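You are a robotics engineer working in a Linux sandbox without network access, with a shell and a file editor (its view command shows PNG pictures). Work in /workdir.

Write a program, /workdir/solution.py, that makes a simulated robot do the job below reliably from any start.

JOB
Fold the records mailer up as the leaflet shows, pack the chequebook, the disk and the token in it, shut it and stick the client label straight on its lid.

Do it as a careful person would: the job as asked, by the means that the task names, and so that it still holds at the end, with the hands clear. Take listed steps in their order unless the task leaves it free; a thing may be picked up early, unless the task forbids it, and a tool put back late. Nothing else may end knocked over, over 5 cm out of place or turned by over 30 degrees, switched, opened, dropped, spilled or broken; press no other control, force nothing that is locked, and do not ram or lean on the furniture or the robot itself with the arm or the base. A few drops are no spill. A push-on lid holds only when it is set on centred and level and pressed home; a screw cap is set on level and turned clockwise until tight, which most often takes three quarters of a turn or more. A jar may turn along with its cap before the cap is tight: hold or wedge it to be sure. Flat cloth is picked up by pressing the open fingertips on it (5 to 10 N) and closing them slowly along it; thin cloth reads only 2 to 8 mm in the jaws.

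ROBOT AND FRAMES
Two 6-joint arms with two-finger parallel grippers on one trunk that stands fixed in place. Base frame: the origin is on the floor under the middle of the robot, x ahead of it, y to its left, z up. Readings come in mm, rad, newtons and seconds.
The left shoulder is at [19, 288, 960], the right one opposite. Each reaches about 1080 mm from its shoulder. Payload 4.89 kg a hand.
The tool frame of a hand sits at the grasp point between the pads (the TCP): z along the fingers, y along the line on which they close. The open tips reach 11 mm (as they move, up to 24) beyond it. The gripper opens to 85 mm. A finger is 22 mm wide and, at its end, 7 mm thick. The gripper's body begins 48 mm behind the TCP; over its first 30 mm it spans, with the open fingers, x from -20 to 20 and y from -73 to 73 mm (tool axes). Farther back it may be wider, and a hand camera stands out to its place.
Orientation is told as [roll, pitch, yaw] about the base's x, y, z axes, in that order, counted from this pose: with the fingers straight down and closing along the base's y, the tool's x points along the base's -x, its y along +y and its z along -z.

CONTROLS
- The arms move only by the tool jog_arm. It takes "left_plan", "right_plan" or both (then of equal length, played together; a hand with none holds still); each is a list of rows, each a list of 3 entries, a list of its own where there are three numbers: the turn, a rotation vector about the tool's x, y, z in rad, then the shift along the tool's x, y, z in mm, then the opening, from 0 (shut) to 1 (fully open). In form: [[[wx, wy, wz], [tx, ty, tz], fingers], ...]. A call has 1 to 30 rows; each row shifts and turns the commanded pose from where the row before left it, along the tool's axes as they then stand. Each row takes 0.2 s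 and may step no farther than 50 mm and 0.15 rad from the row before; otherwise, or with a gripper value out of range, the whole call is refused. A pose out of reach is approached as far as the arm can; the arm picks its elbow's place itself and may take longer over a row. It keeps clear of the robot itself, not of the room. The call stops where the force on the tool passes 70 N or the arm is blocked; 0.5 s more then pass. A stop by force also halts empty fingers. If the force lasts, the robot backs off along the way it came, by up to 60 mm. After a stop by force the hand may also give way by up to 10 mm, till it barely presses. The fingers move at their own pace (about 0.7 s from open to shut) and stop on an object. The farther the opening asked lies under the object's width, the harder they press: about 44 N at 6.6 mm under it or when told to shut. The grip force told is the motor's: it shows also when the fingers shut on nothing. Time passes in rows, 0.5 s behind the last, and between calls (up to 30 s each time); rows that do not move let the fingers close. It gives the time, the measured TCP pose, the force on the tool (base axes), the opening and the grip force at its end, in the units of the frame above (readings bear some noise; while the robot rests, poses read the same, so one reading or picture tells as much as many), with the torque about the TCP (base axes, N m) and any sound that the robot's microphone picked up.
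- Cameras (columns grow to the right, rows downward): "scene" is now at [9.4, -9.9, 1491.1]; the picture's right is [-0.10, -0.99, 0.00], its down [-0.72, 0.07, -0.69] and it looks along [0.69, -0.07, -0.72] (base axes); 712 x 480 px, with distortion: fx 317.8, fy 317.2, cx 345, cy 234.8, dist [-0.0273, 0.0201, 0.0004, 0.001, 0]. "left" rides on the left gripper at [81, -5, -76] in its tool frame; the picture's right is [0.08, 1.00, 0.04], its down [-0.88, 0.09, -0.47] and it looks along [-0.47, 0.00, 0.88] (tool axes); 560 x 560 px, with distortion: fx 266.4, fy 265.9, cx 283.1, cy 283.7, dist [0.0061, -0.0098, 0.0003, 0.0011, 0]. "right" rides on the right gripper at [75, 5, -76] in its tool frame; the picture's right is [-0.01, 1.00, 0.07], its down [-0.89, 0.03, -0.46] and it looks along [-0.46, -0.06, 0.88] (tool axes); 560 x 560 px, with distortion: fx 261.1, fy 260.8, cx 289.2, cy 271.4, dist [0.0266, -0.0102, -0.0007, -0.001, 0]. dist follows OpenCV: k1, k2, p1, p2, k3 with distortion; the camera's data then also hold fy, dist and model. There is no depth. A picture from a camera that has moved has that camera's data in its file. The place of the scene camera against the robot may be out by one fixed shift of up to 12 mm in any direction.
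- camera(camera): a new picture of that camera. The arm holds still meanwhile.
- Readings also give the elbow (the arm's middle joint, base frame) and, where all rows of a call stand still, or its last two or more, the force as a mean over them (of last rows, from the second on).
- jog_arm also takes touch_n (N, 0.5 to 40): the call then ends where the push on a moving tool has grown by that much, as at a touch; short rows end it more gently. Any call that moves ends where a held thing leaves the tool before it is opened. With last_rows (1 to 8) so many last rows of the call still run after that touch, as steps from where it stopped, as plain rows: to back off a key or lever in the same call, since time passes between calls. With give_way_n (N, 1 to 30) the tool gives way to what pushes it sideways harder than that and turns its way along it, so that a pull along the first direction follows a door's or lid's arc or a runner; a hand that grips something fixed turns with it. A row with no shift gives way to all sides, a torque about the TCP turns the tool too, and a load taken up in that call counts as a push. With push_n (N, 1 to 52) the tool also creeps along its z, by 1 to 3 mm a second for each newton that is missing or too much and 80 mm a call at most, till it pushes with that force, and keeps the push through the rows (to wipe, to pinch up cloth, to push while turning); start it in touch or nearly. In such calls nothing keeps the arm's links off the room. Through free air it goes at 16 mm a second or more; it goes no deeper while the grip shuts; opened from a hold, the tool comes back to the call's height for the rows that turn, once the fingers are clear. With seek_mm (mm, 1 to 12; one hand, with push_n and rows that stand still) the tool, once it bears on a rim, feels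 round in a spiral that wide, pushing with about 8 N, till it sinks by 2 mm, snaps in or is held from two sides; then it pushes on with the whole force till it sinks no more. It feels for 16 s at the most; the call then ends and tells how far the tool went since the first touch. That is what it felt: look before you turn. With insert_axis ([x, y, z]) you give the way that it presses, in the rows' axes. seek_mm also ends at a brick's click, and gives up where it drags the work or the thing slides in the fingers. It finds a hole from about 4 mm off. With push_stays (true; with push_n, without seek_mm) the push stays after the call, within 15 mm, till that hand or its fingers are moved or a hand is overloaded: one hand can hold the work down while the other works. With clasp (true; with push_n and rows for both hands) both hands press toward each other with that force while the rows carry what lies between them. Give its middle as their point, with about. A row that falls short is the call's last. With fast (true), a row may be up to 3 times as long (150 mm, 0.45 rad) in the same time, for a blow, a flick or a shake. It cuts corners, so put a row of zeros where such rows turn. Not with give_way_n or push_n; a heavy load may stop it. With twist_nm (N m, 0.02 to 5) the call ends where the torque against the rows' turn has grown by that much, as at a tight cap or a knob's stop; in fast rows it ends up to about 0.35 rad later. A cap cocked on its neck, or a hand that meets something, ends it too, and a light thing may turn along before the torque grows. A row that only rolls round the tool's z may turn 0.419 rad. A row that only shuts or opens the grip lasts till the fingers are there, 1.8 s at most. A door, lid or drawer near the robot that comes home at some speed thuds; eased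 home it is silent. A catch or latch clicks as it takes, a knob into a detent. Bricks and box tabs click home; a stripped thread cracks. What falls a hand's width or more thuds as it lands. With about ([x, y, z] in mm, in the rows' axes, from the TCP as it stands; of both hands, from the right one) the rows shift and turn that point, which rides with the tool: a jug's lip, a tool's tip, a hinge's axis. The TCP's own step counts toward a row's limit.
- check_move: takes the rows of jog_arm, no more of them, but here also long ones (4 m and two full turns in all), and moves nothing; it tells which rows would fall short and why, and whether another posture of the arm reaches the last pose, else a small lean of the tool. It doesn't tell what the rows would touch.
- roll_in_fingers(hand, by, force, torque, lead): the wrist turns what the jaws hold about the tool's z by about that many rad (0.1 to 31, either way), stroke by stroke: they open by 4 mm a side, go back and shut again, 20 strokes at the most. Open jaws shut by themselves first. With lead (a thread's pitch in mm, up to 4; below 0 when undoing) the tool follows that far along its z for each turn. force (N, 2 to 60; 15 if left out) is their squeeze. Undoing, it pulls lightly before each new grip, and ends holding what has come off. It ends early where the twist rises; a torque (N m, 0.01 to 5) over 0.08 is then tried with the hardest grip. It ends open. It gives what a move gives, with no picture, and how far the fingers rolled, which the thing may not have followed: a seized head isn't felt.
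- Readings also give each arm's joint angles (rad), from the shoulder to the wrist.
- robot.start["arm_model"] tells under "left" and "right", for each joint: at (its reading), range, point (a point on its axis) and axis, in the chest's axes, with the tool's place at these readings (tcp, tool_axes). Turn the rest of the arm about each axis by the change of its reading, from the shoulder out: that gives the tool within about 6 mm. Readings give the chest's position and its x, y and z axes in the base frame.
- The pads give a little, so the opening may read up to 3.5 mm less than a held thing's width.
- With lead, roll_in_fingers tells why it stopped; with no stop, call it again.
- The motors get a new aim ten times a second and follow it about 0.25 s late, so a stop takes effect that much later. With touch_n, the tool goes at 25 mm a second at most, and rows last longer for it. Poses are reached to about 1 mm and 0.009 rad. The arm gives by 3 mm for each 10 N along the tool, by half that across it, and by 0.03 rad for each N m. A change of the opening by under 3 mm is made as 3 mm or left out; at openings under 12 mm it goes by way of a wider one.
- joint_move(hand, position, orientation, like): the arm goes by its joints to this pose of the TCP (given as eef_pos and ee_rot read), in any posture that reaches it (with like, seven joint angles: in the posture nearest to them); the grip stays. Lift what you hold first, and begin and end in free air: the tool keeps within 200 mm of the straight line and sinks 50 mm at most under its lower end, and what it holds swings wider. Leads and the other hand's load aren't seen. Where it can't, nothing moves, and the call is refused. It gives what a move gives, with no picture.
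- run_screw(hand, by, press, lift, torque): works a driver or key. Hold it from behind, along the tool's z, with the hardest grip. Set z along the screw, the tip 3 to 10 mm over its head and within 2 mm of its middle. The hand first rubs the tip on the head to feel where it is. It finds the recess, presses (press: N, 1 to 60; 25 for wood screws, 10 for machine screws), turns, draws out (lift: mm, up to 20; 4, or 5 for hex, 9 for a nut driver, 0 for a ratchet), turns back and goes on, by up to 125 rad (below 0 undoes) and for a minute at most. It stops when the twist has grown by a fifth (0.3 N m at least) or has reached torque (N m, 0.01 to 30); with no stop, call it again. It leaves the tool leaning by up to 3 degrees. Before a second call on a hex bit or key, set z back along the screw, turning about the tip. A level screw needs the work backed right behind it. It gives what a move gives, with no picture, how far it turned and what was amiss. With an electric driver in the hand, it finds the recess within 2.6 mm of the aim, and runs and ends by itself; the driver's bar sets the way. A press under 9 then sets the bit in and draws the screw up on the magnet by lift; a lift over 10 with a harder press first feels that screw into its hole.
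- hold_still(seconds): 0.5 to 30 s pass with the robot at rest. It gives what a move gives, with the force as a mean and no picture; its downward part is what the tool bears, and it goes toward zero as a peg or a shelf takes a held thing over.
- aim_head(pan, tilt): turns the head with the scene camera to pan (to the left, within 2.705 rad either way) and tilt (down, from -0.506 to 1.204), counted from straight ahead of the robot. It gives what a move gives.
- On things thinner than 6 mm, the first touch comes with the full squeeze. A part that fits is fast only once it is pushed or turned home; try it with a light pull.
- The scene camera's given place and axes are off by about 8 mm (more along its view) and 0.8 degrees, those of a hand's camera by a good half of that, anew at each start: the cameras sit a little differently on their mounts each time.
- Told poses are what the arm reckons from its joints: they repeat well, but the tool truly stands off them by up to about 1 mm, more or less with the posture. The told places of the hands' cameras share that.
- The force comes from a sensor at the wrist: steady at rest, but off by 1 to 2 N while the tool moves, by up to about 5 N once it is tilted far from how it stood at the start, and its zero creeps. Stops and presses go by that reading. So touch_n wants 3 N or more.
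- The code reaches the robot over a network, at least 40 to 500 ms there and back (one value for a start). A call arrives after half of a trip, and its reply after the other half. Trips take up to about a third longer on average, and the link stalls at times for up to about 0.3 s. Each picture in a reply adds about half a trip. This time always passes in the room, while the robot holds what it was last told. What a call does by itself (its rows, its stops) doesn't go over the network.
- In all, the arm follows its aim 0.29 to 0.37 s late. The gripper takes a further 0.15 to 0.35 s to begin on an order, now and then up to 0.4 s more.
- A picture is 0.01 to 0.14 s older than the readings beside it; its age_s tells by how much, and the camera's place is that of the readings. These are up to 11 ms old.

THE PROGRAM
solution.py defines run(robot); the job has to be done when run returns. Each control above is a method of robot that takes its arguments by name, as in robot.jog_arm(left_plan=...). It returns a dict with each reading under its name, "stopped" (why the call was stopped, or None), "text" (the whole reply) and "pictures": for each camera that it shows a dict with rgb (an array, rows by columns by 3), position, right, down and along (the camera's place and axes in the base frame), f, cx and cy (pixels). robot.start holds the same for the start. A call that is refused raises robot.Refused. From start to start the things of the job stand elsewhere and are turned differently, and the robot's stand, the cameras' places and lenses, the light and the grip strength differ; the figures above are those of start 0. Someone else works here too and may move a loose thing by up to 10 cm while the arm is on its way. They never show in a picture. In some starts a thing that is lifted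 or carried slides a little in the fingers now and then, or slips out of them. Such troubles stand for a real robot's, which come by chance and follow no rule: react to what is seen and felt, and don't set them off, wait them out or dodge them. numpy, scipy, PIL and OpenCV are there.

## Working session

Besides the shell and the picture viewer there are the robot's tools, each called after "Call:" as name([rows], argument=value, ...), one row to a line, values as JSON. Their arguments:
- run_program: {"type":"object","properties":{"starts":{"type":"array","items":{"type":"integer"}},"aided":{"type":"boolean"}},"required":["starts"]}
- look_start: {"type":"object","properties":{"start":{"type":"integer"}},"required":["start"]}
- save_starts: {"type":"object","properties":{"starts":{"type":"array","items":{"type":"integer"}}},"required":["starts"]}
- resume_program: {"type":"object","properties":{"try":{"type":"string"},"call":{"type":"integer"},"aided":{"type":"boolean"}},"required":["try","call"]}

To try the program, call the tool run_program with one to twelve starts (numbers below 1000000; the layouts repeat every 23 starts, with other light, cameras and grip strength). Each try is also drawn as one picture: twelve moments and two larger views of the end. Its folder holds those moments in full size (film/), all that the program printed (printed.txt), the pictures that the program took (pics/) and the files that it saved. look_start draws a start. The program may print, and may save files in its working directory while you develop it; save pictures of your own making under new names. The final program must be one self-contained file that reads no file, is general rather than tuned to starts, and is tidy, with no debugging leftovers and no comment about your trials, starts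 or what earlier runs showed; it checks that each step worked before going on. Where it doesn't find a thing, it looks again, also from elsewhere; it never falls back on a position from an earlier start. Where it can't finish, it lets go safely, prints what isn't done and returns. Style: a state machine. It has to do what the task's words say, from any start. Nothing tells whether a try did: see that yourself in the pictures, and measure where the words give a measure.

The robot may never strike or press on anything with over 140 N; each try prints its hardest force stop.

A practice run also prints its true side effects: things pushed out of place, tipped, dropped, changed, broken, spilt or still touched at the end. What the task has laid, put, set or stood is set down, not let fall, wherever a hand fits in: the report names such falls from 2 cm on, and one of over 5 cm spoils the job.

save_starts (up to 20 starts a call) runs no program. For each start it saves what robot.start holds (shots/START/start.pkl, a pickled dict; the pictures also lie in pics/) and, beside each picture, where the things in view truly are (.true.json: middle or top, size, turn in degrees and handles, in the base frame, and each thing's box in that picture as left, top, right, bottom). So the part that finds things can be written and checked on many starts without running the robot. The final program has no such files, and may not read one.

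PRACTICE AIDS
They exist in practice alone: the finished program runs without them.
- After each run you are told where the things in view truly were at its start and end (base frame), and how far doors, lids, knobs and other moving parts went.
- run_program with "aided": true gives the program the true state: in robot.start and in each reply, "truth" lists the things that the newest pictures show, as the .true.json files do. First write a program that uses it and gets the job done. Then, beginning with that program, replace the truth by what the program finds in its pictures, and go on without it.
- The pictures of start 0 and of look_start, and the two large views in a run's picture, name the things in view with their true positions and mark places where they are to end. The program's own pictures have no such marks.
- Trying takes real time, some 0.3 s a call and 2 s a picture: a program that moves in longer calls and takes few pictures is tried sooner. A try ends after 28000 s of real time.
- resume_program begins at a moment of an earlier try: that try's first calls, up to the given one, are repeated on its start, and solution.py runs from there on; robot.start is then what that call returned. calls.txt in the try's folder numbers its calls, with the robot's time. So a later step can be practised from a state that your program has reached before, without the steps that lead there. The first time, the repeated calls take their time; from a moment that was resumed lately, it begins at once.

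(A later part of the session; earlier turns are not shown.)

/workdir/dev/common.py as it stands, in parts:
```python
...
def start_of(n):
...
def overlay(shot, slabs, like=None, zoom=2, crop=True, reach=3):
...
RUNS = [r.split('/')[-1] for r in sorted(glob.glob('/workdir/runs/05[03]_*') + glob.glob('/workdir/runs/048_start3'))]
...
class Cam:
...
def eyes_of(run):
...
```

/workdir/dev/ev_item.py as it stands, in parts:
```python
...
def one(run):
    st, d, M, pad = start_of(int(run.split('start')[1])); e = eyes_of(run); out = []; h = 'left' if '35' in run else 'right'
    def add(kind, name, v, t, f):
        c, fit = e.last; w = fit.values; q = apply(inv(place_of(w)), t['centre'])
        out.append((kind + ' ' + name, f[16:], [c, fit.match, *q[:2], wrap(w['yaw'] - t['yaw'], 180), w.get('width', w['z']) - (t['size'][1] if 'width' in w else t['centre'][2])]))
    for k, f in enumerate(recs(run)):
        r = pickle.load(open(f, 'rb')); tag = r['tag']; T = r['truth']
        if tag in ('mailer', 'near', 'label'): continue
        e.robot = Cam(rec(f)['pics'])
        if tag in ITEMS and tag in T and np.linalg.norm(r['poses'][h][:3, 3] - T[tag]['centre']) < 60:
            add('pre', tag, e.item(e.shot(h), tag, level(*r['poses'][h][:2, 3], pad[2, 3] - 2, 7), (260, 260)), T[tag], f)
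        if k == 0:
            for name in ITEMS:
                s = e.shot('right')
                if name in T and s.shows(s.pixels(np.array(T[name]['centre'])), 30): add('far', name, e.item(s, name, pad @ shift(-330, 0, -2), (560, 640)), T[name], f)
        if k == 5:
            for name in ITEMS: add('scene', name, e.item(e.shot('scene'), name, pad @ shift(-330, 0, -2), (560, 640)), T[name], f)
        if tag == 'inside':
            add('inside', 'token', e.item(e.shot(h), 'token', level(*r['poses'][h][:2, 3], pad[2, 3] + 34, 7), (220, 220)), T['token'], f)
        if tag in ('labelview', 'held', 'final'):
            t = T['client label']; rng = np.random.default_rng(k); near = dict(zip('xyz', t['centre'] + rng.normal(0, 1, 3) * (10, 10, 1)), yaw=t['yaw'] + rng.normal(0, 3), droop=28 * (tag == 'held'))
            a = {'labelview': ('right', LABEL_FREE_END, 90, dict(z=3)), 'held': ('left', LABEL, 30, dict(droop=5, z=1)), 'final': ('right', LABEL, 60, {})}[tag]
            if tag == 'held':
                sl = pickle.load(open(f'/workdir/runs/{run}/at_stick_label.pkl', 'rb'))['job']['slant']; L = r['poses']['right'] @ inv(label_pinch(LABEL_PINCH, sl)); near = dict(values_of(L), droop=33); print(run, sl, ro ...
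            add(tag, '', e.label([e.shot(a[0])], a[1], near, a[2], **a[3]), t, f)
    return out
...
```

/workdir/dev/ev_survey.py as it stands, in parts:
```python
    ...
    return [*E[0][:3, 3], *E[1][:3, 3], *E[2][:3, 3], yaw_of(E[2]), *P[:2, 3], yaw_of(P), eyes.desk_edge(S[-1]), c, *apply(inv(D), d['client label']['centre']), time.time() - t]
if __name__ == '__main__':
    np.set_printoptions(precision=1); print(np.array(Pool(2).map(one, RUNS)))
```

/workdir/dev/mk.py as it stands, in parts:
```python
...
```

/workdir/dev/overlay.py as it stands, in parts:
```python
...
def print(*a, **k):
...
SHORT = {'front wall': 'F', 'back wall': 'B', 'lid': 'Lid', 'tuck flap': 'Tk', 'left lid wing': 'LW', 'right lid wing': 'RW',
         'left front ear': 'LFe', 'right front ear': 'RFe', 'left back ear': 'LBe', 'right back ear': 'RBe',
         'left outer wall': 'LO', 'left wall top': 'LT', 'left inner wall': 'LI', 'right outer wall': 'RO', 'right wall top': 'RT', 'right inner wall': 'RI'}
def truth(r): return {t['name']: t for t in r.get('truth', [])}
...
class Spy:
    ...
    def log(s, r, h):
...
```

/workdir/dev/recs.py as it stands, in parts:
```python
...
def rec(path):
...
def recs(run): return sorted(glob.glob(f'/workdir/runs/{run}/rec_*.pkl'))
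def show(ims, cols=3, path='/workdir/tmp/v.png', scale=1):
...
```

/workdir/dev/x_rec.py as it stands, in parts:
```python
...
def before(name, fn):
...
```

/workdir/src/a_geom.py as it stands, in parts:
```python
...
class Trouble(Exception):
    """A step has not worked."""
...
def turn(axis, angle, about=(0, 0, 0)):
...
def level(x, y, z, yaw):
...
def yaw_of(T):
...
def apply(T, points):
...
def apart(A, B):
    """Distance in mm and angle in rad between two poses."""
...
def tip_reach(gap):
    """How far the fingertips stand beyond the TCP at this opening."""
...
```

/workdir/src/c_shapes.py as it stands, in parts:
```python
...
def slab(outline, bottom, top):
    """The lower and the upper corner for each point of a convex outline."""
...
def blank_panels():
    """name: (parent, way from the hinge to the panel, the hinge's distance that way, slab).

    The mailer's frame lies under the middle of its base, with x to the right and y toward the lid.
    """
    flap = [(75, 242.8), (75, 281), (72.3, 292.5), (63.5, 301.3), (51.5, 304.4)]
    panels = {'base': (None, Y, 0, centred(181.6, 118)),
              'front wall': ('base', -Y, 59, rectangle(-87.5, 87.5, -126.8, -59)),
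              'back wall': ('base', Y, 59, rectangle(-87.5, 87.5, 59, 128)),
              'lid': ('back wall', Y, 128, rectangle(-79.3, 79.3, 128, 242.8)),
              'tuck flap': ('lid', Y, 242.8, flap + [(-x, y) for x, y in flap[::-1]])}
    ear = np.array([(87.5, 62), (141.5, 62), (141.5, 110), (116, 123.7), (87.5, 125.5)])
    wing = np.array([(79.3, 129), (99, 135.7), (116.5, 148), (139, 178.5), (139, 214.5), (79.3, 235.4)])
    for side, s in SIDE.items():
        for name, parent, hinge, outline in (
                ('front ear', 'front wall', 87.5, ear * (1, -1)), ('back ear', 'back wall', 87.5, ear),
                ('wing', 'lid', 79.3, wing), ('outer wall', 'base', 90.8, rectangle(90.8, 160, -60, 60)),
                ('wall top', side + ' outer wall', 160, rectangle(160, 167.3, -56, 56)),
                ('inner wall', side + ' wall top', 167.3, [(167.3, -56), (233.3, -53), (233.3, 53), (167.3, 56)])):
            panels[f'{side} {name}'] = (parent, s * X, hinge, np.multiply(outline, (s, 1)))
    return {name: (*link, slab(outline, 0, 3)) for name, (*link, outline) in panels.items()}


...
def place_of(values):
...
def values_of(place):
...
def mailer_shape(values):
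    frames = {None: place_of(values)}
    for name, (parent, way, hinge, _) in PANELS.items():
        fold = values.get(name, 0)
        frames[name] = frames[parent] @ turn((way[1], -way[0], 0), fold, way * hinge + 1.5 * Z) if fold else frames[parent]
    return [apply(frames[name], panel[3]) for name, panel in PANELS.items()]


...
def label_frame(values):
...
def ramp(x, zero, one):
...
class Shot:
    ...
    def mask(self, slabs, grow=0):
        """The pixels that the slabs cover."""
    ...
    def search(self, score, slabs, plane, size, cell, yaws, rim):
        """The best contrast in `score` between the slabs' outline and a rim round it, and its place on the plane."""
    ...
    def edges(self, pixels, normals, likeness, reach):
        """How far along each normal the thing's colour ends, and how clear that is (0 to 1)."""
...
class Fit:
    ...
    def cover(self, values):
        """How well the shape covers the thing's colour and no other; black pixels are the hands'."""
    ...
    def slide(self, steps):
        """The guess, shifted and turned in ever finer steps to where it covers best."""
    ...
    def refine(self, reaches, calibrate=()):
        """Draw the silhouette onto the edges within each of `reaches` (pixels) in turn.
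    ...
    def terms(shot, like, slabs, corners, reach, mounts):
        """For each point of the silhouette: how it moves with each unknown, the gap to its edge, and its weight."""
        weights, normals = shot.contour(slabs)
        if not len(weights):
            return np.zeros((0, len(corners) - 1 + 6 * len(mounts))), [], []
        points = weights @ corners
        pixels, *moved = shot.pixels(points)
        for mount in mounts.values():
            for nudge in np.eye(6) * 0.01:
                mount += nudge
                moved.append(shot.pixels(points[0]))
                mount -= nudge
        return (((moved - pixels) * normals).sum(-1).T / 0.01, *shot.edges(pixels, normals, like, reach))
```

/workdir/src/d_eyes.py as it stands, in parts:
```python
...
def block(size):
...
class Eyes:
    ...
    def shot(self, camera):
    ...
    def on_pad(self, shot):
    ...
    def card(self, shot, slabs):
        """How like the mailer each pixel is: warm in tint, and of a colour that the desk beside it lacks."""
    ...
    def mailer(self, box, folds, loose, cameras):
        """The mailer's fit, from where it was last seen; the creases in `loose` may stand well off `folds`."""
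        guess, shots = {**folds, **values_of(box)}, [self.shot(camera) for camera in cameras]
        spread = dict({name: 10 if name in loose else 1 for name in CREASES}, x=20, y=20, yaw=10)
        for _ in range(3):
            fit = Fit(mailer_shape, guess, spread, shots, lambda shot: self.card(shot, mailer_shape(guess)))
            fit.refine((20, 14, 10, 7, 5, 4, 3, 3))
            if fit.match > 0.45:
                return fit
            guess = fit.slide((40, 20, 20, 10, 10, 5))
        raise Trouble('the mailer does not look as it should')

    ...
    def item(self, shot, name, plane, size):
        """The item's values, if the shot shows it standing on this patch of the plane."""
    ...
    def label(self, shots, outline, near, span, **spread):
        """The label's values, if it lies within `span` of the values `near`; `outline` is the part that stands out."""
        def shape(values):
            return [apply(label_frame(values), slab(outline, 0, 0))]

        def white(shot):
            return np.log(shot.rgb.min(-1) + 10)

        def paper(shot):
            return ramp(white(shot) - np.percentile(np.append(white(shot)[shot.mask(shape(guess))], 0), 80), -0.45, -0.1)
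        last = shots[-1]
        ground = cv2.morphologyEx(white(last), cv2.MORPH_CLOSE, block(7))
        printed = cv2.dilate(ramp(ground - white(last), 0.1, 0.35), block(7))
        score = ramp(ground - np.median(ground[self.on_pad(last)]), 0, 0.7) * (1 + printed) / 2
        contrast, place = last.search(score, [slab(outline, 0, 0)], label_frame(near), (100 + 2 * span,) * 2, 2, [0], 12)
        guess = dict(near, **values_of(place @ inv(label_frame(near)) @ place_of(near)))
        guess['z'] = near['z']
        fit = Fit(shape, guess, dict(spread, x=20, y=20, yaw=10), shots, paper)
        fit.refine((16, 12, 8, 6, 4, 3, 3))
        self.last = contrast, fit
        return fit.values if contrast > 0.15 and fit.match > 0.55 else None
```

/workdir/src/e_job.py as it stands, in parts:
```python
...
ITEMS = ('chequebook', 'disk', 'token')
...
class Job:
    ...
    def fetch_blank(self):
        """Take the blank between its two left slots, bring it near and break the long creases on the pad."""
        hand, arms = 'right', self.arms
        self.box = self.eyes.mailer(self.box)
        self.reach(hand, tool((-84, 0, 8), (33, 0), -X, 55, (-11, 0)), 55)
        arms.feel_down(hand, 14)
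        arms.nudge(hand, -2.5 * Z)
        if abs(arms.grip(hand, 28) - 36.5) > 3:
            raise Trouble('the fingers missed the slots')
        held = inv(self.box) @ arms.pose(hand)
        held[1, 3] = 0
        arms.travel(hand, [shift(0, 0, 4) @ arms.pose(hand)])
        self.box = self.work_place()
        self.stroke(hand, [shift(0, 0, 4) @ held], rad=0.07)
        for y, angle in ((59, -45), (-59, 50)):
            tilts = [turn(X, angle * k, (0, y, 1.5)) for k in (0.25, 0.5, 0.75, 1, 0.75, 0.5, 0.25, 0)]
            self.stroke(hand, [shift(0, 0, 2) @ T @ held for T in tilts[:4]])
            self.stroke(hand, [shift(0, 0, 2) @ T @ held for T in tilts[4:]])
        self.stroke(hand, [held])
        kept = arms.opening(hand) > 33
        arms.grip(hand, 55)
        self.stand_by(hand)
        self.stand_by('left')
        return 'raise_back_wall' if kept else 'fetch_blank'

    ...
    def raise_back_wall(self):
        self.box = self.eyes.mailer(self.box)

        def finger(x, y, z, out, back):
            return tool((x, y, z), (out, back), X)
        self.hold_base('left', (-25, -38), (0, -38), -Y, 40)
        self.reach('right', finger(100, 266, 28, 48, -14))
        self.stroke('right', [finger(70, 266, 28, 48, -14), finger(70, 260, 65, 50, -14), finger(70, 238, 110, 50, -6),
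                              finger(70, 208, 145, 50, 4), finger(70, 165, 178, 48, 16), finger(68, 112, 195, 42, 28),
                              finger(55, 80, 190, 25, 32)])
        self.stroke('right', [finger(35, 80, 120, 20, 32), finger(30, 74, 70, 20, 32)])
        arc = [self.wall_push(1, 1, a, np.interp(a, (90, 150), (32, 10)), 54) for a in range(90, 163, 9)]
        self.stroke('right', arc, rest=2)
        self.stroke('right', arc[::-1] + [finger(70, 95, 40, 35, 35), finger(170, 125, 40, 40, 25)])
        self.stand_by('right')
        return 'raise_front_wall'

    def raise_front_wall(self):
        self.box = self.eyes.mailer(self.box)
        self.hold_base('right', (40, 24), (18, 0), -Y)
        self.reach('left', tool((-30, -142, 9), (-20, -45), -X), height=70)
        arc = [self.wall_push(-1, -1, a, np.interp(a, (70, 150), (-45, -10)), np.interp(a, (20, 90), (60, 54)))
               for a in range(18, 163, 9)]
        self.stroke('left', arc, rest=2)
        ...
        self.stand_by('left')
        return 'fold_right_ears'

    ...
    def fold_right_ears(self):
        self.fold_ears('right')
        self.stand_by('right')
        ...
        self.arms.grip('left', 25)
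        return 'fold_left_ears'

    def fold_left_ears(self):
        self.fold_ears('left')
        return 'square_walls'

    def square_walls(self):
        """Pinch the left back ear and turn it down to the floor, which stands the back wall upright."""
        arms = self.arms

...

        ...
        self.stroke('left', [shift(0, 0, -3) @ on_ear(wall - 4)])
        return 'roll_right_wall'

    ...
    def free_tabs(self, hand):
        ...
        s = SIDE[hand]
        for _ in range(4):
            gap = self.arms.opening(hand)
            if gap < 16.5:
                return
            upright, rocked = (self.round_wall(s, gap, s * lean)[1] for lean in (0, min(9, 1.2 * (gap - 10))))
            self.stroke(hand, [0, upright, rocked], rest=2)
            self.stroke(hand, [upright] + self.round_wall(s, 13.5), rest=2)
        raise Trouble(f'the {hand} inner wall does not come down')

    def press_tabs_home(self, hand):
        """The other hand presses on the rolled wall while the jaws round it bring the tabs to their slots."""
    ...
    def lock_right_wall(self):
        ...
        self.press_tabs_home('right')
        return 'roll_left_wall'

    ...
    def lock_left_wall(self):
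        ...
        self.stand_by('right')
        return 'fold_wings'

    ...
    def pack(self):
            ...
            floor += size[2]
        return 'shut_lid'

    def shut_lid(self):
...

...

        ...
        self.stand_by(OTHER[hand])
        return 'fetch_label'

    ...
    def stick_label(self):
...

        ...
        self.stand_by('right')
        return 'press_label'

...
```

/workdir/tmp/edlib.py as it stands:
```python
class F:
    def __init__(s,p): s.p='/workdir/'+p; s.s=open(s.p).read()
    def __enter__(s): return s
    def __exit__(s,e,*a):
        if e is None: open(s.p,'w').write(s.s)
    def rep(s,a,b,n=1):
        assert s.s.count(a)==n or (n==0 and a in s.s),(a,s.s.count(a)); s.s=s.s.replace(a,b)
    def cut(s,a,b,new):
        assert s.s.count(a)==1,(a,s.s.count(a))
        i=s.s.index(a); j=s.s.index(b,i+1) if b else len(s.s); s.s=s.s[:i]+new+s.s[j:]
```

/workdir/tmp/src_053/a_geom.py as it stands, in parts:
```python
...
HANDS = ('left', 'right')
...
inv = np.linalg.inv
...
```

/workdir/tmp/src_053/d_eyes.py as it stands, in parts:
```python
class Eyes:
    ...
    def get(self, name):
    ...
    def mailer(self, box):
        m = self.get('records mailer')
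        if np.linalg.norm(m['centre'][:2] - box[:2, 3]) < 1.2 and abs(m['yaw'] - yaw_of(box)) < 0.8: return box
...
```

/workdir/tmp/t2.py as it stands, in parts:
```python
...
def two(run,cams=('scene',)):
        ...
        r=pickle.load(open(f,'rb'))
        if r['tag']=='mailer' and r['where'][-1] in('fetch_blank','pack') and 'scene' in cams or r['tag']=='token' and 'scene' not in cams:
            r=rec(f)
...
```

```bash
cd /workdir && cat > tmp/ed.py <<'E'
from edlib import F
with F('src/d_eyes.py') as f:
    f.cut('''        def shape(values):''', '''        last = shots[-1]''', '''        def shape(values, outline=outline):
            return [apply(label_frame(values), slab(outline, 0, 0))]

        def white(shot):
            return np.log(shot.rgb.min(-1) + 10)

        def paper(shot):
            face = shot.mask(shape(guess, 0.85 * LABEL))
            return np.maximum(face, ramp(white(shot) - np.percentile(np.append(white(shot)[face], 0), 80), -0.45, -0.1))
''')
    f.rep("fit.refine((16, 12, 8, 6, 4, 3, 3))\n        self.last = contrast, fit\n        return fit.values if contrast > 0.15", "fit.refine((12, 8, 6, 4, 3, 3))\n        self.last = contrast, fit\n        return fit.values if contrast > 0.15")
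with F('dev/ev_item.py') as f:
    f.rep("        out.append((kind", "        if kind == 'labelview': print('guess', apply(inv(place_of(fit.guess)), t['centre']), q)\n        out.append((kind")
E
PYTHONPATH=tmp python3 tmp/ed.py; python3 dev/ev_item.py | grep "^guess\|^held\|^label\|^final"
```

```text
guess [  2.22 -35.34  -0.75] [  1.17 -40.29  -0.83]
guess [ 0.03 -1.92 -0.75] [-0.43  0.49 -0.84]
guess [  7.29 -35.56  -0.75] [  8.95 -39.32  -0.75]
guess [  7.07 -37.86  -0.75] [  1.63 -40.41  -0.77]
guess [ 1.4  -1.4  -0.75] [ 0.45 -0.03 -1.  ]
guess [-2.19 -0.12  0.59] [ 0.59  0.78 -0.27]
guess [-0.85 -0.48  0.59] [ 0.24  0.62 -0.05]
final             7 contrast [0.55 0.61] match [1. 1. 1.] 3_start23/rec_387.pkl mean [-0.2 -0.   0.1  0.2] max [1.2 0.7 0.5 0.2]
held              7 contrast [0.44 0.47] match [0.85 0.88 0.89] 3_start53/rec_354.pkl mean [-0.6  1.7  0.2  0. ] max [1.2 3.7 0.5 0.1]
labelview         7 contrast [0.3  0.36] match [0.29 0.38 0.69] 3_start23/rec_337.pkl mean [  1.8 -16.9  -0.2   0.6] max [ 9.  40.4  0.5  1. ]
```

```bash
cd /workdir && cat > tmp/t.py <<'E'
exec(open('/workdir/dev/common.py').read())
for run in RUNS:
  for f in recs(run):
    r=pickle.load(open(f,'rb'))
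    if r['tag']!='labelview': continue
    e=eyes_of(run); r=rec(f); e.robot=Cam(r['pics']); s=e.shot('right'); t=r['truth']['client label']; L=level(*t['centre'],t['yaw'])
    w=np.log(s.rgb.min(-1)+10); o=[]
    for k,pw,out in ((7,0,LABEL_FREE_END),(7,.3,LABEL),(7,0,LABEL),(21,0,LABEL_FREE_END),(21,.5,LABEL),(0,0,LABEL_FREE_END),(0,1,LABEL_FREE_END)):
        lv=np.median(w[e.on_pad(s)])
        if k:
            g=cv2.morphologyEx(w,cv2.MORPH_CLOSE,block(k)); pr=cv2.dilate(ramp(g-w,.1,.35),block(7)); sc=ramp(g-lv,0,.7)*(1+pw*pr)/(1+pw)
        else:
            from scipy.ndimage import binary_fill_holes
            b=w>lv+.4; F=binary_fill_holes(b); sc=F*1.+pw*(F&~b)
        c,T=s.search(sc,[slab(out,0,0)],L,(320,320),2,[0],12); o.append('%.2f %4d %4d'%(c,*(inv(L)@T)[:2,3]))
    print(' | '.join(o), '%.2f'%(np.percentile(w[s.mask([apply(L,slab(LABEL,0,0))])],80)-lv))
E
python3 tmp/t.py
```

```text
0.48    0    0 | 0.47    0    0 | 0.50    0    0 | 0.50    0    0 | 0.49   -2    0 | 0.73    0  137 | 0.83    0    0 0.64
0.49    0    0 | 0.50   -2    0 | 0.53   -2    0 | 0.46    0    0 | 0.44   -2    0 | 0.67    0    2 | 0.87    0    0 0.60
0.60    0    2 | 0.59   -2    2 | 0.63   -2    2 | 0.48    0    2 | 0.47   -8    2 | 0.68    0    2 | 0.76    0    2 0.83
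0.55    0    0 | 0.44    0    0 | 0.49    0    0 | 0.47    0    0 | 0.41   -8    0 | 0.65    0    2 | 0.71    0    2 0.83
0.59    2    0 | 0.51    0    0 | 0.55    0    0 | 0.56    0    0 | 0.50    0    0 | 0.68    2    0 | 0.73    2    0 0.88
0.58    0    0 | 0.52    0    0 | 0.63    0    0 | 0.56    0    0 | 0.47    0    0 | 0.71    0    0 | 0.75    0    0 0.81
0.57    0    0 | 0.47    0    0 | 0.55    0    0 | 0.50    0    0 | 0.42   -8    0 | 0.67    0    0 | 0.78    0    0 0.74
```

```bash
cd /workdir && cat > tmp/ed.py <<'E'
from edlib import F
with F('src/d_eyes.py') as f:
    f.cut('''        ground = cv2.morph''', '''        fit = Fit(shape, guess''', '''        ground = cv2.morphologyEx(white(last), cv2.MORPH_CLOSE, block(7))
        score = ramp(ground - np.median(ground[self.on_pad(last)]), 0, 0.7)
        contrast, place = last.search(score, [slab(LABEL, 0, 0)], label_frame(near), (100 + 2 * span,) * 2, 2, [0], 12)
        dx, dy = (place - label_frame(near))[:2, 3]
        guess = dict(near, x=near['x'] + dx, y=near['y'] + dy)
''')
    f.rep("contrast > 0.15 and", "contrast > 0.2 and")
with F('dev/ev_item.py') as f:
    f.rep("        if kind == 'labelview': print('guess', apply(inv(place_of(fit.guess)), t['centre']), q)\n", "")
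    f.rep("print(run, sl, round(t['yaw'] - yaw_of(L), 1)); ", "")
E
PYTHONPATH=tmp python3 tmp/ed.py; python3 dev/ev_item.py | grep "^held\|^label\|^final"
cat > dev/ev_mailer.py <<'E'
exec(open('/workdir/dev/common.py').read())
def both(**k): return {f'{s} {n.replace("_"," ")}': v for n, v in k.items() for s in HANDS}
CH = dict((('fetch_blank', {}), ('raise_back_wall', {'back wall': 12, 'front wall': 17}), ('raise_front_wall', {'back wall': 81, 'lid': -15, **both(back_ear=-36)}),
    ('fold_right_ears', {'front wall': 85, **both(front_ear=-38)}), ('fold_left_ears', {'right front ear': 88, 'right back ear': 88, 'back wall': 70}),
    ('square_walls', {'left front ear': 88, 'left back ear': 88, 'back wall': 66, 'front wall': 80}), ('roll_right_wall', {'back wall': 90, 'front wall': 88, 'right outer wall': 7}),
    ('roll_left_wall', {'right outer wall': 89.6, 'right wall top': 86, 'right inner wall': 94, 'left outer wall': 7}),
    ('fold_wings', {'front wall': 90, 'back wall': 90, 'left outer wall': 89.6, 'left wall top': 86, 'left inner wall': 94}), ('fold_wings1', {'left wing': 85}), ('fold_wings2', {'right wing': 85}),
    ('pack', {'lid': -25, 'tuck flap': 67}), ('shut_lid', {}), ('fetch_label', {'lid': 91, 'tuck flap': 88}), ('press_label', {})))
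ST = {}; a = dict.fromkeys(CREASES, 0)
for k, ch in CH.items(): a = {**a, **ch}; ST[k] = a
K = list(ST)
def one(run, only=None):
    st, d, M, pad = start_of(int(run.split('start')[1])); out = []; k = 0; rng = np.random.default_rng(1); e = eyes_of(run)
    for f in recs(run):
        r = pickle.load(open(f, 'rb')); stage = r['where'][-1]
        if r['tag'] != 'mailer' or stage not in ST: continue
        if stage == 'fold_wings': stage += str(k or ''); k += 1
        if only and stage != only: continue
        r = rec(f); T = r['truth']; m = T.get('records mailer') or T.get('records mailer lid'); e.robot = Cam(r['pics'])
        if 'yaw' not in m:
            L, Rr = (np.array(T[f'records mailer {h} outer wall']['centre']) for h in HANDS); m = dict(centre=(L + Rr) / 2, yaw=np.degrees(np.arctan2(*(Rr - L)[1::-1])))
        FAR = float(os.environ.get('FAR', 1))
        box = level(*(m['centre'][:2] + rng.normal(0, 3 * FAR, 2)), M[2, 3], m['yaw'] + rng.normal(0, 1.5 * FAR ** .6))
        def look(stage):
            g = ST[stage]; before = ST[K[max(0, K.index(stage) - 1)]]
            loose = [c for c in CREASES if g[c] and not (g['left wall top'] and c.endswith(('wall', 'ear', 'top'))) and not (g['right wall top'] and c.startswith('right') and 'wing' not in c)]
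            try: fit = e.mailer(box, g, loose, CAMERAS)
            except Trouble: return None, {}
            v = fit.values
            return fit, {c: (fit.cover(v) - fit.cover({**v, c: before[c]}), v[c] - g[c]) for c in g if g[c] - before[c] > 50 and not c.endswith(('top', 'inner wall'))}
        t = time.time(); fit, ev = look(stage); t = time.time() - t
        if fit is None: print('LOST', run, stage); continue
        v = fit.values; er = turn(Z, -v['yaw'])[:2, :2] @ (np.array([v['x'], v['y']]) - m['centre'][:2])
        neg = look(K[K.index(stage) + 1]) if stage != K[-1] and os.environ.get('NEG') else (None, {})
        ang = {c: v[c] - T['records mailer ' + c]['now'] for c in ('back wall', 'lid') if 'records mailer ' + c in T}
        out.append((stage, run, [*er, v['yaw'] - m['yaw'], fit.match, t], ev, neg[1], ang))
        if only: show([overlay(s, mailer_shape(v), l, 1, False) for s, l in fit.views] + [(l * 255).astype(np.uint8) for s, l in fit.views], 3, scale=0.72)
    return out
if __name__ == '__main__':
    if sys.argv[1:]: print(one(*sys.argv[1:])); sys.exit()
    R = sum(Pool(2).map(one, RUNS), [])
    for s in ST:
        r = [x for x in R if x[0] == s]; A = np.array([x[2] for x in r]); w = np.hypot(*A[:, :2].T).argmax()
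        print(f'{s:17}', A[:, :3].mean(0).round(1), A[:, :3].std(0).round(1), 'worst %.1f %s' % (np.hypot(*A[w, :2]), r[w][1][2:]), 'match %.2f/%.2f' % (A[:, 3].min(), A[:, 3].mean()), *('%s %.0f' % (c[0], max((x[5].get(c, 0) for x in r), key=abs)) for c in ('back wall', 'lid')))
        for j, sign in ((3, '+'), (4, '-')):
            for c in {c for x in r for c in x[j]}:
                B = np.array([x[j][c] for x in r if c in x[j]]); print('      ', sign, c, len(B), 'cover %.0f..%.0f off %.0f..%.0f' % (B[:, 0].min(), B[:, 0].max(), B[:, 1].min(), B[:, 1].max()))
E
time NEG=1 python3 dev/ev_mailer.py
```

```text
final             7 contrast [0.64 0.78] match [1. 1. 1.] 3_start23/rec_387.pkl mean [-0.2 -0.   0.1  0.2] max [1.2 0.7 0.5 0.2]
held              7 contrast [0.72 0.78] match [0.87 0.88 0.89] 3_start49/rec_356.pkl mean [-0.7  1.7  0.2  0. ] max [1.2 3.7 0.5 0.1]
labelview         7 contrast [0.5  0.53] match [0.69 0.7  0.7 ] 3_start52/rec_343.pkl mean [ 0.7  0.2 -0.1  0.7] max [1.7 0.8 0.5 1. ]
fetch_blank       [-0.8  0.9 -0.1] [1.1 0.9 0.3] worst 3.0 3_start23 match 0.64/0.77 b -1 l 0
raise_back_wall   [-0.1  0.1  0.1] [0.4 0.5 0.2] worst 1.3 0_start1 match 0.68/0.84 b 0 l 0
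       - back wall 9 cover -8006..-5423 off -13..4
raise_front_wall  [-0.2  0.7  0.1] [0.3 0.7 0.3] worst 1.7 3_start49 match 0.60/0.69 b 1 l -2
       + back wall 15 cover 14408..21483 off -1..1
       - front wall 15 cover -14941..-6241 off -24..3
fold_right_ears   [-0.3  0.4  0.1] [0.5 0.6 0.3] worst 1.7 3_start55 match 0.76/0.89 b 0 l -1
       + front wall 15 cover 4273..8246 off -5..-0
       - right back ear 15 cover -1018..-729 off -2..1
       - right front ear 15 cover -463..-239 off -0..0
fold_left_ears    [-0.1  0.4 -0.1] [0.6 0.5 0.2] worst 1.7 3_start55 match 0.79/0.89 b 0 l -1
       + right back ear 15 cover 880..1187 off -10..2
       + right front ear 15 cover 658..1138 off -2..1
       - left front ear 15 cover -423..-3 off -0..0
       - left back ear 15 cover -1148..-685 off -2..1
square_walls      [-0.2 -0.2 -0. ] [1.  0.5 0.3] worst 2.0 3_start49 match 0.62/0.70 b -1 l 0
       + left front ear 10 cover 94..1024 off -2..1
       + left back ear 10 cover 1784..3510 off -2..4
roll_right_wall   [ 0.8 -0.3  0.1] [1.3 0.6 0.5] worst 4.1 3_start49 match 0.49/0.60 b 1 l 0
       - right outer wall 14 cover -3617..-1701 off -0..0
roll_left_wall    [ 3.   0.2 -0.1] [0.9 0.8 0.3] worst 4.8 3_start49 match 0.58/0.64 b -3 l 0
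       + right outer wall 14 cover 9790..18358 off -1..3
       - left outer wall 14 cover -3459..-1850 off 0..0
fold_wings        [ 0.1  0.3 -0. ] [0.3 0.5 0.1] worst 1.3 0_start1 match 0.86/0.89 b 0 l -1
       + left outer wall 14 cover 2139..4275 off -0..1
       - left wing 14 cover -2223..-1499 off -8..0
fold_wings1       [ 0.2  0.2 -0.1] [0.6 0.5 0.2] worst 1.6 3_start4 match 0.85/0.88 b 0 l -1
       + left wing 14 cover 1754..2519 off -3..1
       - right wing 14 cover -1960..-1460 off -9..1
fold_wings2       [0.3 0.1 0. ] [0.6 0.6 0.3] worst 1.5 3_start49 match 0.84/0.88 b 0 l -1
       + right wing 14 cover 1653..2297 off -4..-1
       - tuck flap 14 cover -1295..177 off -62..3
pack              [ 0.1 -0.  -0.1] [0.8 0.7 0.2] worst 1.4 3_start55 match 0.81/0.86 b 0 l 2
       + tuck flap 9 cover 2301..3213 off -4..-1
shut_lid          [ 0.4 -0.2 -0.2] [0.6 0.6 0.1] worst 1.3 3_start4 match 0.82/0.86 b 0 l 1
       - lid 7 cover -5711..-4258 off -1..5
fetch_label       [ 0.2 -0.1 -0.2] [0.3 0.7 0.2] worst 1.3 3_start4 match 0.88/0.91 b -1 l 7
       + lid 7 cover 8776..9655 off -1..5
press_label       [-0. -0.  0.] [0.4 0.4 0.1] worst 1.1 3_start4 match 0.86/0.91 b -1 l 6
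real	0m49.300s
user	1m28.641s
sys	0m1.552s
```

```bash
cd /workdir && cat > tmp/t.py <<'E'
exec(open('/workdir/dev/common.py').read())
for run in RUNS:
  o=[]
  for f in recs(run):
    r=pickle.load(open(f,'rb')); s=r['where'][-1]
    if r['tag']=='mailer' and s.startswith('roll'):
        h=s.split('_')[1]; T=r['truth']; m=T['records mailer']; B=pickle.load(open(f'/workdir/runs/{run}/at_{s}.pkl','rb'))['job']['box']
        o.append('%s yaw %.0f tilt %d '%((apply(inv(B),m['centre'])-(0,0,1.5)).round(0),m['yaw']-yaw_of(B),m['tilt'])+' '.join('%.0f'%T.get(f'records mailer {h} {c}',{'now':-1})['now'] for c in ('outer wall','wall top','inner wall')))
  print(run,' | '.join(o))
E
python3 tmp/t.py; python3 dev/ev_mailer.py 053_start49 roll_left_wall >/dev/null
```

```text
048_start3 [ 3. -0.  1.] yaw 1 tilt 0 11 6 5 | [-1.  1.  1.] yaw 0 tilt 1 -1 6 5
050_start1 [-0.  1.  0.] yaw 1 tilt 0 11 6 5 | [1. 3. 1.] yaw 0 tilt 1 -1 5 4
050_start10 [2. 3. 0.] yaw 1 tilt 0 11 6 5 | [-0. -1.  1.] yaw 0 tilt 1 -1 5 5
050_start2 [1. 1. 0.] yaw 0 tilt 0 11 6 5 | [-1.  0.  2.] yaw 0 tilt 1 -1 6 5
050_start22 
050_start5 [ 0. -1.  0.] yaw 0 tilt 0 11 6 5 | [ 0. -2.  1.] yaw 0 tilt 1 -1 5 5
053_start22 [3. 3. 0.] yaw 1 tilt 0 12 6 6
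053_start23 [ 0.  0. -0.] yaw 1 tilt 0 11 6 5 | [-0. -1.  2.] yaw 0 tilt 1 -1 5 4
053_start35 [ 0.  2. -0.] yaw 0 tilt 0 11 6 5 | [0. 0. 1.] yaw 0 tilt 1 -1 6 5
053_start4 [1. 2. 0.] yaw 1 tilt 0 11 6 5 | [ 0. -1.  2.] yaw 0 tilt 1 -1 5 5
053_start49 [ 1. -0.  0.] yaw 0 tilt 0 11 6 5 | [-0. -1.  1.] yaw 0 tilt 1 -1 5 5
053_start52 [ 1. -1. -0.] yaw 0 tilt 0 12 6 5 | [ 1. -0.  2.] yaw -1 tilt 1 -1 6 5
053_start53 [ 1. -4.  1.] yaw 1 tilt 0 11 6 5 | [-1. -4.  1.] yaw 0 tilt 1 -1 5 5
053_start55 [0. 1. 1.] yaw -1 tilt 0 10 6 5 | [-0. -1.  1.] yaw 0 tilt 0 -1 6 5
053_start57 [2. 2. 1.] yaw 2 tilt 1 10 6 5 | [-0.  2.  1.] yaw 0 tilt 1 -1 6 5
053_start60 [1. 3. 0.] yaw 1 tilt 0 11 6 5 | [-0. -1.  0.] yaw 0 tilt 1 -1 6 5
```

View /workdir/tmp/v.png

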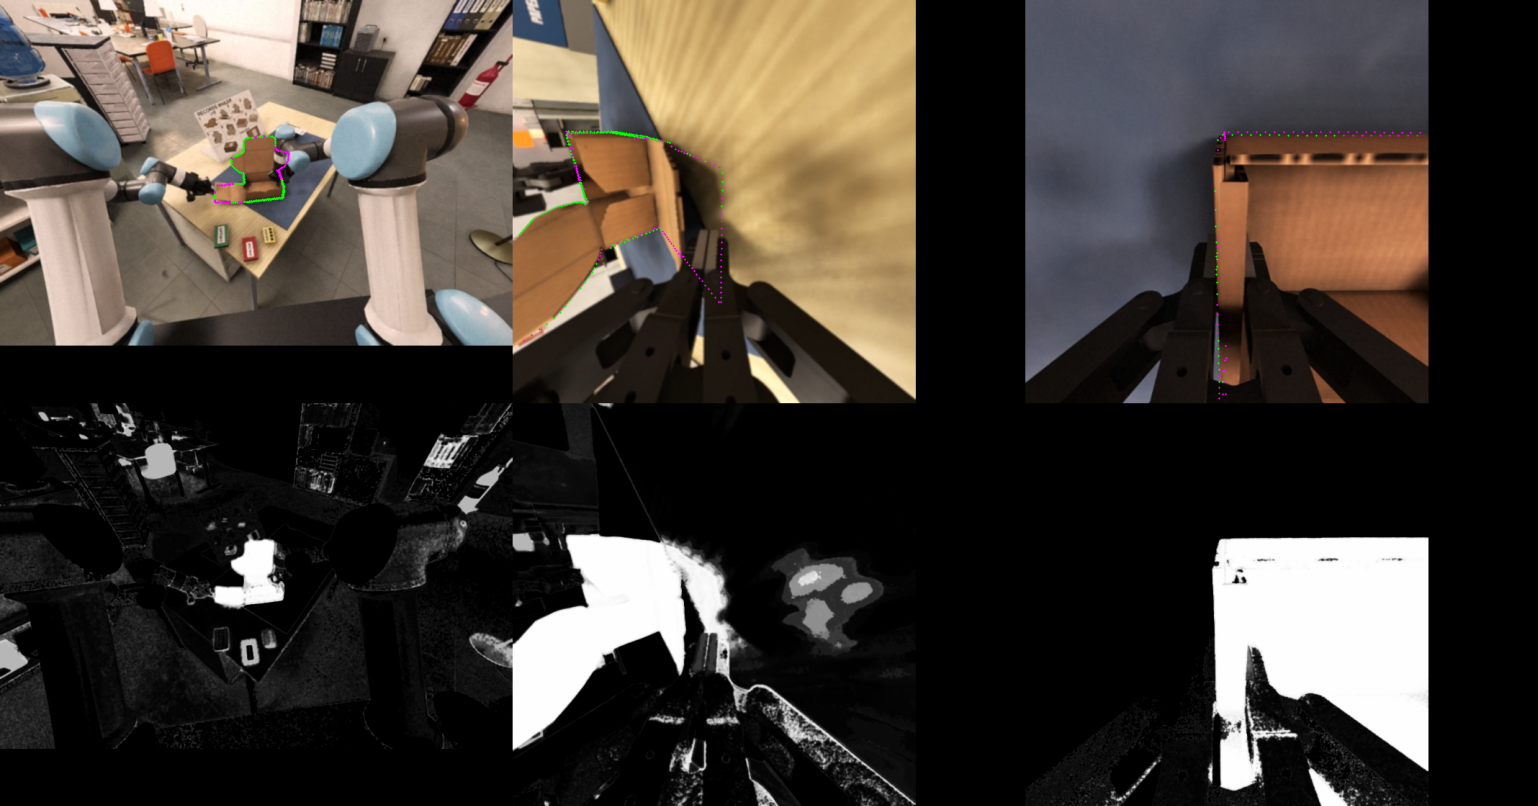

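```bash
cd /workdir && cat > tmp/ed.py <<'E'
from edlib import F
with F('src/c_shapes.py') as f:
    f.rep("frames = {None: place_of(values)}", "frames = {None: place_of(values) @ turn(Y, values.get('tilt', 0))}")
    f.rep('''        return (((moved - pixels) * normals).sum(-1).T / 0.01, *shot.edges(pixels, normals, like, reach))
''','''        gaps, clear = shot.edges(pixels, normals, like, reach)
        nearness = 200 / np.linalg.norm(points[0] - shot.told[:3, 3], axis=1)
        return ((moved - pixels) * normals).sum(-1).T / 0.01 / np.hypot(1, nearness)[:, None], gaps / np.hypot(1, nearness), clear
''')
with F('src/d_eyes.py') as f:
    f.rep("{**folds, **values_of(box)}", "dict(folds, tilt=0, **values_of(box))")
    f.rep("x=20, y=20, yaw=10)\n        for _ in range(3)", "x=20, y=20, yaw=10, tilt=0.7)\n        for _ in range(3)")
with F('dev/ev_mailer.py') as f:
    f.rep("'right outer wall': 7}", "'right outer wall': 11, 'right wall top': 6, 'right inner wall': 5}")
    f.rep("'left outer wall': 7}", "'left outer wall': 10, 'left wall top': 6, 'left inner wall': 5}")
    f.rep("(g['left wall top'] and", "(g['left wall top'] > 50 and"); f.rep("(g['right wall top'] and", "(g['right wall top'] > 50 and")
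E
PYTHONPATH=tmp python3 tmp/ed.py; python3 dev/ev_survey.py >/dev/null; python3 dev/ev_mailer.py | grep -v "^   "; FAR=16 python3 dev/ev_mailer.py | grep -v "^   "
```

```text
fetch_blank       [-1.   0.8 -0.2] [1.1 0.8 0.3] worst 3.2 3_start49 match 0.66/0.77 b -1 l 0
raise_back_wall   [-0.1  0.2  0.1] [0.4 0.5 0.2] worst 1.4 0_start1 match 0.68/0.85 b 0 l 0
raise_front_wall  [-0.2  0.7  0.1] [0.4 0.7 0.3] worst 1.9 3_start49 match 0.62/0.70 b 1 l -2
fold_right_ears   [-0.4  0.4  0.1] [0.6 0.6 0.3] worst 1.7 3_start55 match 0.79/0.91 b 0 l -1
fold_left_ears    [-0.3  0.4 -0.1] [0.6 0.5 0.2] worst 1.8 3_start55 match 0.82/0.91 b 0 l -1
square_walls      [-0.  -0.2 -0.1] [0.9 0.6 0.3] worst 2.1 3_start49 match 0.66/0.73 b -1 l 0
roll_right_wall   [ 0.6 -0.2  0.3] [1.1 0.8 0.4] worst 3.4 3_start49 match 0.59/0.69 b 1 l 0
roll_left_wall    [ 2.5 -0.1 -0.2] [0.9 0.5 0.3] worst 4.2 3_start49 match 0.66/0.74 b -2 l 0
fold_wings        [ 0.1  0.3 -0. ] [0.4 0.5 0.2] worst 1.4 0_start1 match 0.90/0.92 b 0 l -1
fold_wings1       [ 0.2  0.2 -0.1] [0.7 0.5 0.2] worst 1.7 3_start4 match 0.88/0.91 b 0 l -1
fold_wings2       [0.3 0.1 0. ] [0.6 0.6 0.3] worst 1.4 3_start49 match 0.88/0.91 b 0 l -1
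pack              [ 0.1 -0.  -0.1] [0.8 0.7 0.2] worst 1.4 3_start55 match 0.86/0.89 b 0 l 2
shut_lid          [ 0.5 -0.2 -0.2] [0.6 0.6 0.2] worst 1.4 3_start4 match 0.85/0.90 b 0 l 1
fetch_label       [ 0.2 -0.1 -0.1] [0.4 0.7 0.2] worst 1.3 3_start4 match 0.92/0.93 b -1 l 7
press_label       [-0.1 -0.   0.1] [0.4 0.4 0.1] worst 1.0 3_start4 match 0.88/0.92 b -1 l 6
LOST 053_start35 roll_left_wall
LOST 053_start4 roll_left_wall
LOST 053_start55 roll_left_wall
LOST 050_start1 roll_left_wall
LOST 053_start23 roll_left_wall
LOST 053_start60 roll_left_wall
fetch_blank       [-1.1  0.9 -0.2] [1.2 0.8 0.3] worst 3.3 3_start49 match 0.67/0.77 b -1 l 0
raise_back_wall   [-0.1  0.2  0.1] [0.4 0.5 0.2] worst 1.4 0_start1 match 0.68/0.83 b 0 l 0
raise_front_wall  [-0.1  0.6  0.1] [0.3 0.6 0.3] worst 1.6 3_start53 match 0.60/0.69 b 1 l -2
fold_right_ears   [-0.3  0.4  0.1] [0.6 0.6 0.3] worst 1.7 3_start55 match 0.80/0.91 b 0 l -1
fold_left_ears    [-0.4  0.2 -0.1] [0.6 0.5 0.2] worst 1.7 3_start35 match 0.78/0.88 b 0 l 1
square_walls      [ 0.  -0.2 -0.1] [0.8 0.6 0.3] worst 1.9 3_start49 match 0.66/0.72 b -1 l 0
roll_right_wall   [ 0.5 -0.5  0.3] [1.2 0.9 0.4] worst 3.5 3_start49 match 0.59/0.67 b -1 l 0
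roll_left_wall    [ 2.5 -0.7 -0.4] [0.7 0.8 0.4] worst 4.3 3_start49 match 0.59/0.71 b -3 l 0
fold_wings        [ 0.   0.3 -0. ] [0.4 0.5 0.2] worst 1.4 0_start1 match 0.90/0.92 b 0 l -1
fold_wings1       [ 0.2  0.2 -0.1] [0.7 0.5 0.2] worst 1.6 3_start4 match 0.89/0.91 b 0 l -1
fold_wings2       [ 0.4  0.3 -0.2] [0.6 1.3 0.8] worst 4.7 3_start55 match 0.65/0.88 b 0 l -2
pack              [ 0.1 -0.  -0.1] [0.8 0.7 0.2] worst 1.4 3_start55 match 0.86/0.89 b 0 l 2
shut_lid          [ 0.5 -0.2 -0.2] [0.6 0.6 0.2] worst 1.4 3_start4 match 0.85/0.90 b 0 l 1
fetch_label       [ 0.3 -0.  -0.2] [0.3 0.7 0.2] worst 1.3 3_start4 match 0.91/0.93 b -1 l 7
press_label       [-0.1 -0.   0.1] [0.5 0.4 0.1] worst 1.1 3_start4 match 0.88/0.92 b -1 l 6
```

```bash
cd /workdir && cat > tmp/ed.py <<'E'
from edlib import F
with F('src/d_eyes.py') as f:
    f.cut("        for _ in range(3):", "        raise Trouble('the mailer does not", '''        for _ in range(4):
            fit = Fit(mailer_shape, guess, spread, shots, lambda shot: self.card(shot, mailer_shape(guess)))
            place = place_of(fit.refine((20, 14, 10, 7, 5, 4, 3, 3)))
            if fit.match < 0.45:
                guess = fit.slide((40, 20, 20, 10, 10, 5))
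            elif apart(place, place_of(guess))[0] > 12:
                guess = dict(guess, **values_of(place))
            else:
                return fit
''')
E
PYTHONPATH=tmp python3 tmp/ed.py; cat > tmp/t.py <<'E'
exec(open('/workdir/dev/common.py').read())
np.set_printoptions(precision=1)
def one(run):
  o=[];p=[]; e=eyes_of(run); st, d, M, pad = start_of(int(run.split('start')[1]))
  for f in recs(run):
    r=pickle.load(open(f,'rb')); s=r['where'][-1]
    if r['tag']=='near' and s=='fetch_blank' and not o:
        e.robot=Cam(rec(f)['pics'])
        for cams in (['right'],['right','scene'],CAMERAS):
            fit=e.mailer(M@level(2,2,0,1),dict.fromkeys(CREASES,0),[],cams); E=inv(M)@place_of(fit.values); o.append(np.array([*E[:2,3],yaw_of(E),fit.match*10]))
    if r['tag']=='near' and s=='pack':
        e.robot=Cam(rec(f)['pics']); name=ITEMS[len(p)]; t=r['truth'].get(name); T=r['poses']['right']; tip=apply(T,(0,0,tip_reach(50)+4))
        v=e.item(e.shot('right'),name,level(*tip,yaw_of(T)),(180,140)); c,fit=e.last
        p.append(np.array([c*10,fit.match*10,*apply(inv(place_of(fit.values)),t['centre'] if t else tip)[:2]]))
  return run[2:],o,p
for r,o,p in Pool(2).map(one,RUNS): print(r,*o,'|',*p)
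E
python3 tmp/t.py
```

```text
8_start3 [-0.8  0.4  0.1  9.8] [-0.3  0.4  0.1  9.1] [-0.6  0.6  0.1  7.8] | [ 4.9  6.8 -1.5 -0.2] [ 5.3  9.4 -0.9  0. ] [ 6.3  8.7 -2.9  0.4]
0_start1 [-1.6  0.5 -0.1  9.2] [-1.2  0.  -0.3  7.5] [-1.6  0.8 -0.   7.7] | [ 4.7  8.9 -2.3  1. ] [ 5.8  9.2 -1.2  0.5] [ 5.5 10.  -2.9  1.2]
0_start10 [-1.8  0.2 -0.1  8.5] [-1.3  0.1 -0.2  8.6] [-1.5  0.3 -0.1  7.8] | [ 5.   7.1 -4.5  0.9] [ 5.7  9.4 -2.6  0.4] [ 6.   8.9 -3.1  0.1]
0_start2 [-1.7 -0.1  0.   9.5] [-1.2 -0.   0.   9.1] [-1.3  0.   0.1  8.1] | [ 4.7  7.4 -2.6 -0.4] [ 5.4  9.4 -0.8 -0.9] [ 3.7  7.6 -5.5 -0.2]
0_start22 [-1.3 -0.2  0.1  9.6] [-0.7 -0.2  0.1  9.1] [-0.3 -0.1  0.1  7.3] |
0_start5 [-1.8  0.1 -0.2  9.5] [-1.4 -0.1 -0.3  9.1] [-1.5  0.2 -0.2  9.3] | [ 5.   6.9 -5.9 -0.3] [ 5.5  5.8 -2.2 -2.4] [ 5.7  9.2 -3.7 -0.4]
3_start22 [-0.9 -0.3  0.1  9.4] [-0.4 -0.2  0.1  9. ] [-0.  -0.1  0.2  7. ] |
3_start23 [-0.8  0.4  0.1  9.4] [-0.5  0.4  0.1  9.1] [-0.5  0.5  0.1  8.2] | [   0.     0.  -330.6   80.7] [ 6.2 10.  -0.8  0.3] [ 6.1  9.2 -1.6  0.6]
3_start35 [-1.8  0.8  0.1  9.2] [-1.5  0.6 -0.   9.1] [-1.5  1.2  0.1  8.9] |
3_start4 [-1.5 -0.2  0.2  9.6] [-1.  -0.3  0.2  8.8] [-1.4  0.6  0.4  9.1] | [ 4.7  9.2  2.4 -1.3] [ 5.4 10.  -0.8 -1. ] [ 3.7  9.7 -2.4 -0.5]
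3_start49 [-2.  -0.3  0.2  9.6] [-1.6 -0.4  0.1  9.2] [-2.1 -0.1  0.2  7.7] | [ 4.5  7.7 -0.8 -1.4] [ 6.2  9.4 -0.4 -1.2] [ 4.7  9.2 -2.8 -1.9]
3_start52 [-0.9  0.6 -0.   9.6] [-0.4  0.5 -0.1  8.8] [-0.5  1.1  0.1  7.3] | [ 4.9  7.1 -2.8  0.4] [ 5.7  9.4 -4.5 -0.4] [ 4.9  8.9 -3.   0. ]
3_start53 [ 4.3  6.9 -2.9  9.4] [ 4.6  6.3 -3.   8.9] [ 4.5  7.  -2.8  8. ] | [4.7 8.5 0.4 0. ] [ 6.1  9.4 -1.5  0.4] [3.7 7.5 0.2 0.6]
3_start55 [-2.2  0.1  0.   9.8] [-1.6  0.4  0.1  9.1] [-1.6  0.6  0.1  8.4] |
3_start57 [-1.9 -0.1  0.1  9.9] [-1.3 -0.1  0.1  9. ] [-1.9  0.6  0.2  9.2] | [ 4.7  7.  -3.7 -0.6] [ 5.4  9.4 -2.  -0.6] [  0.1   0.  194.5  21.1]
3_start60 [-1.4  0.7 -0.   9.5] [-1.   0.5 -0.1  9. ] [-1.4  0.9 -0.   8.1] | [ 4.5  8.1 -0.6  0.8] [ 5.6 10.  -0.7  0.4] [ 3.6  9.2 -3.  -0. ]
```

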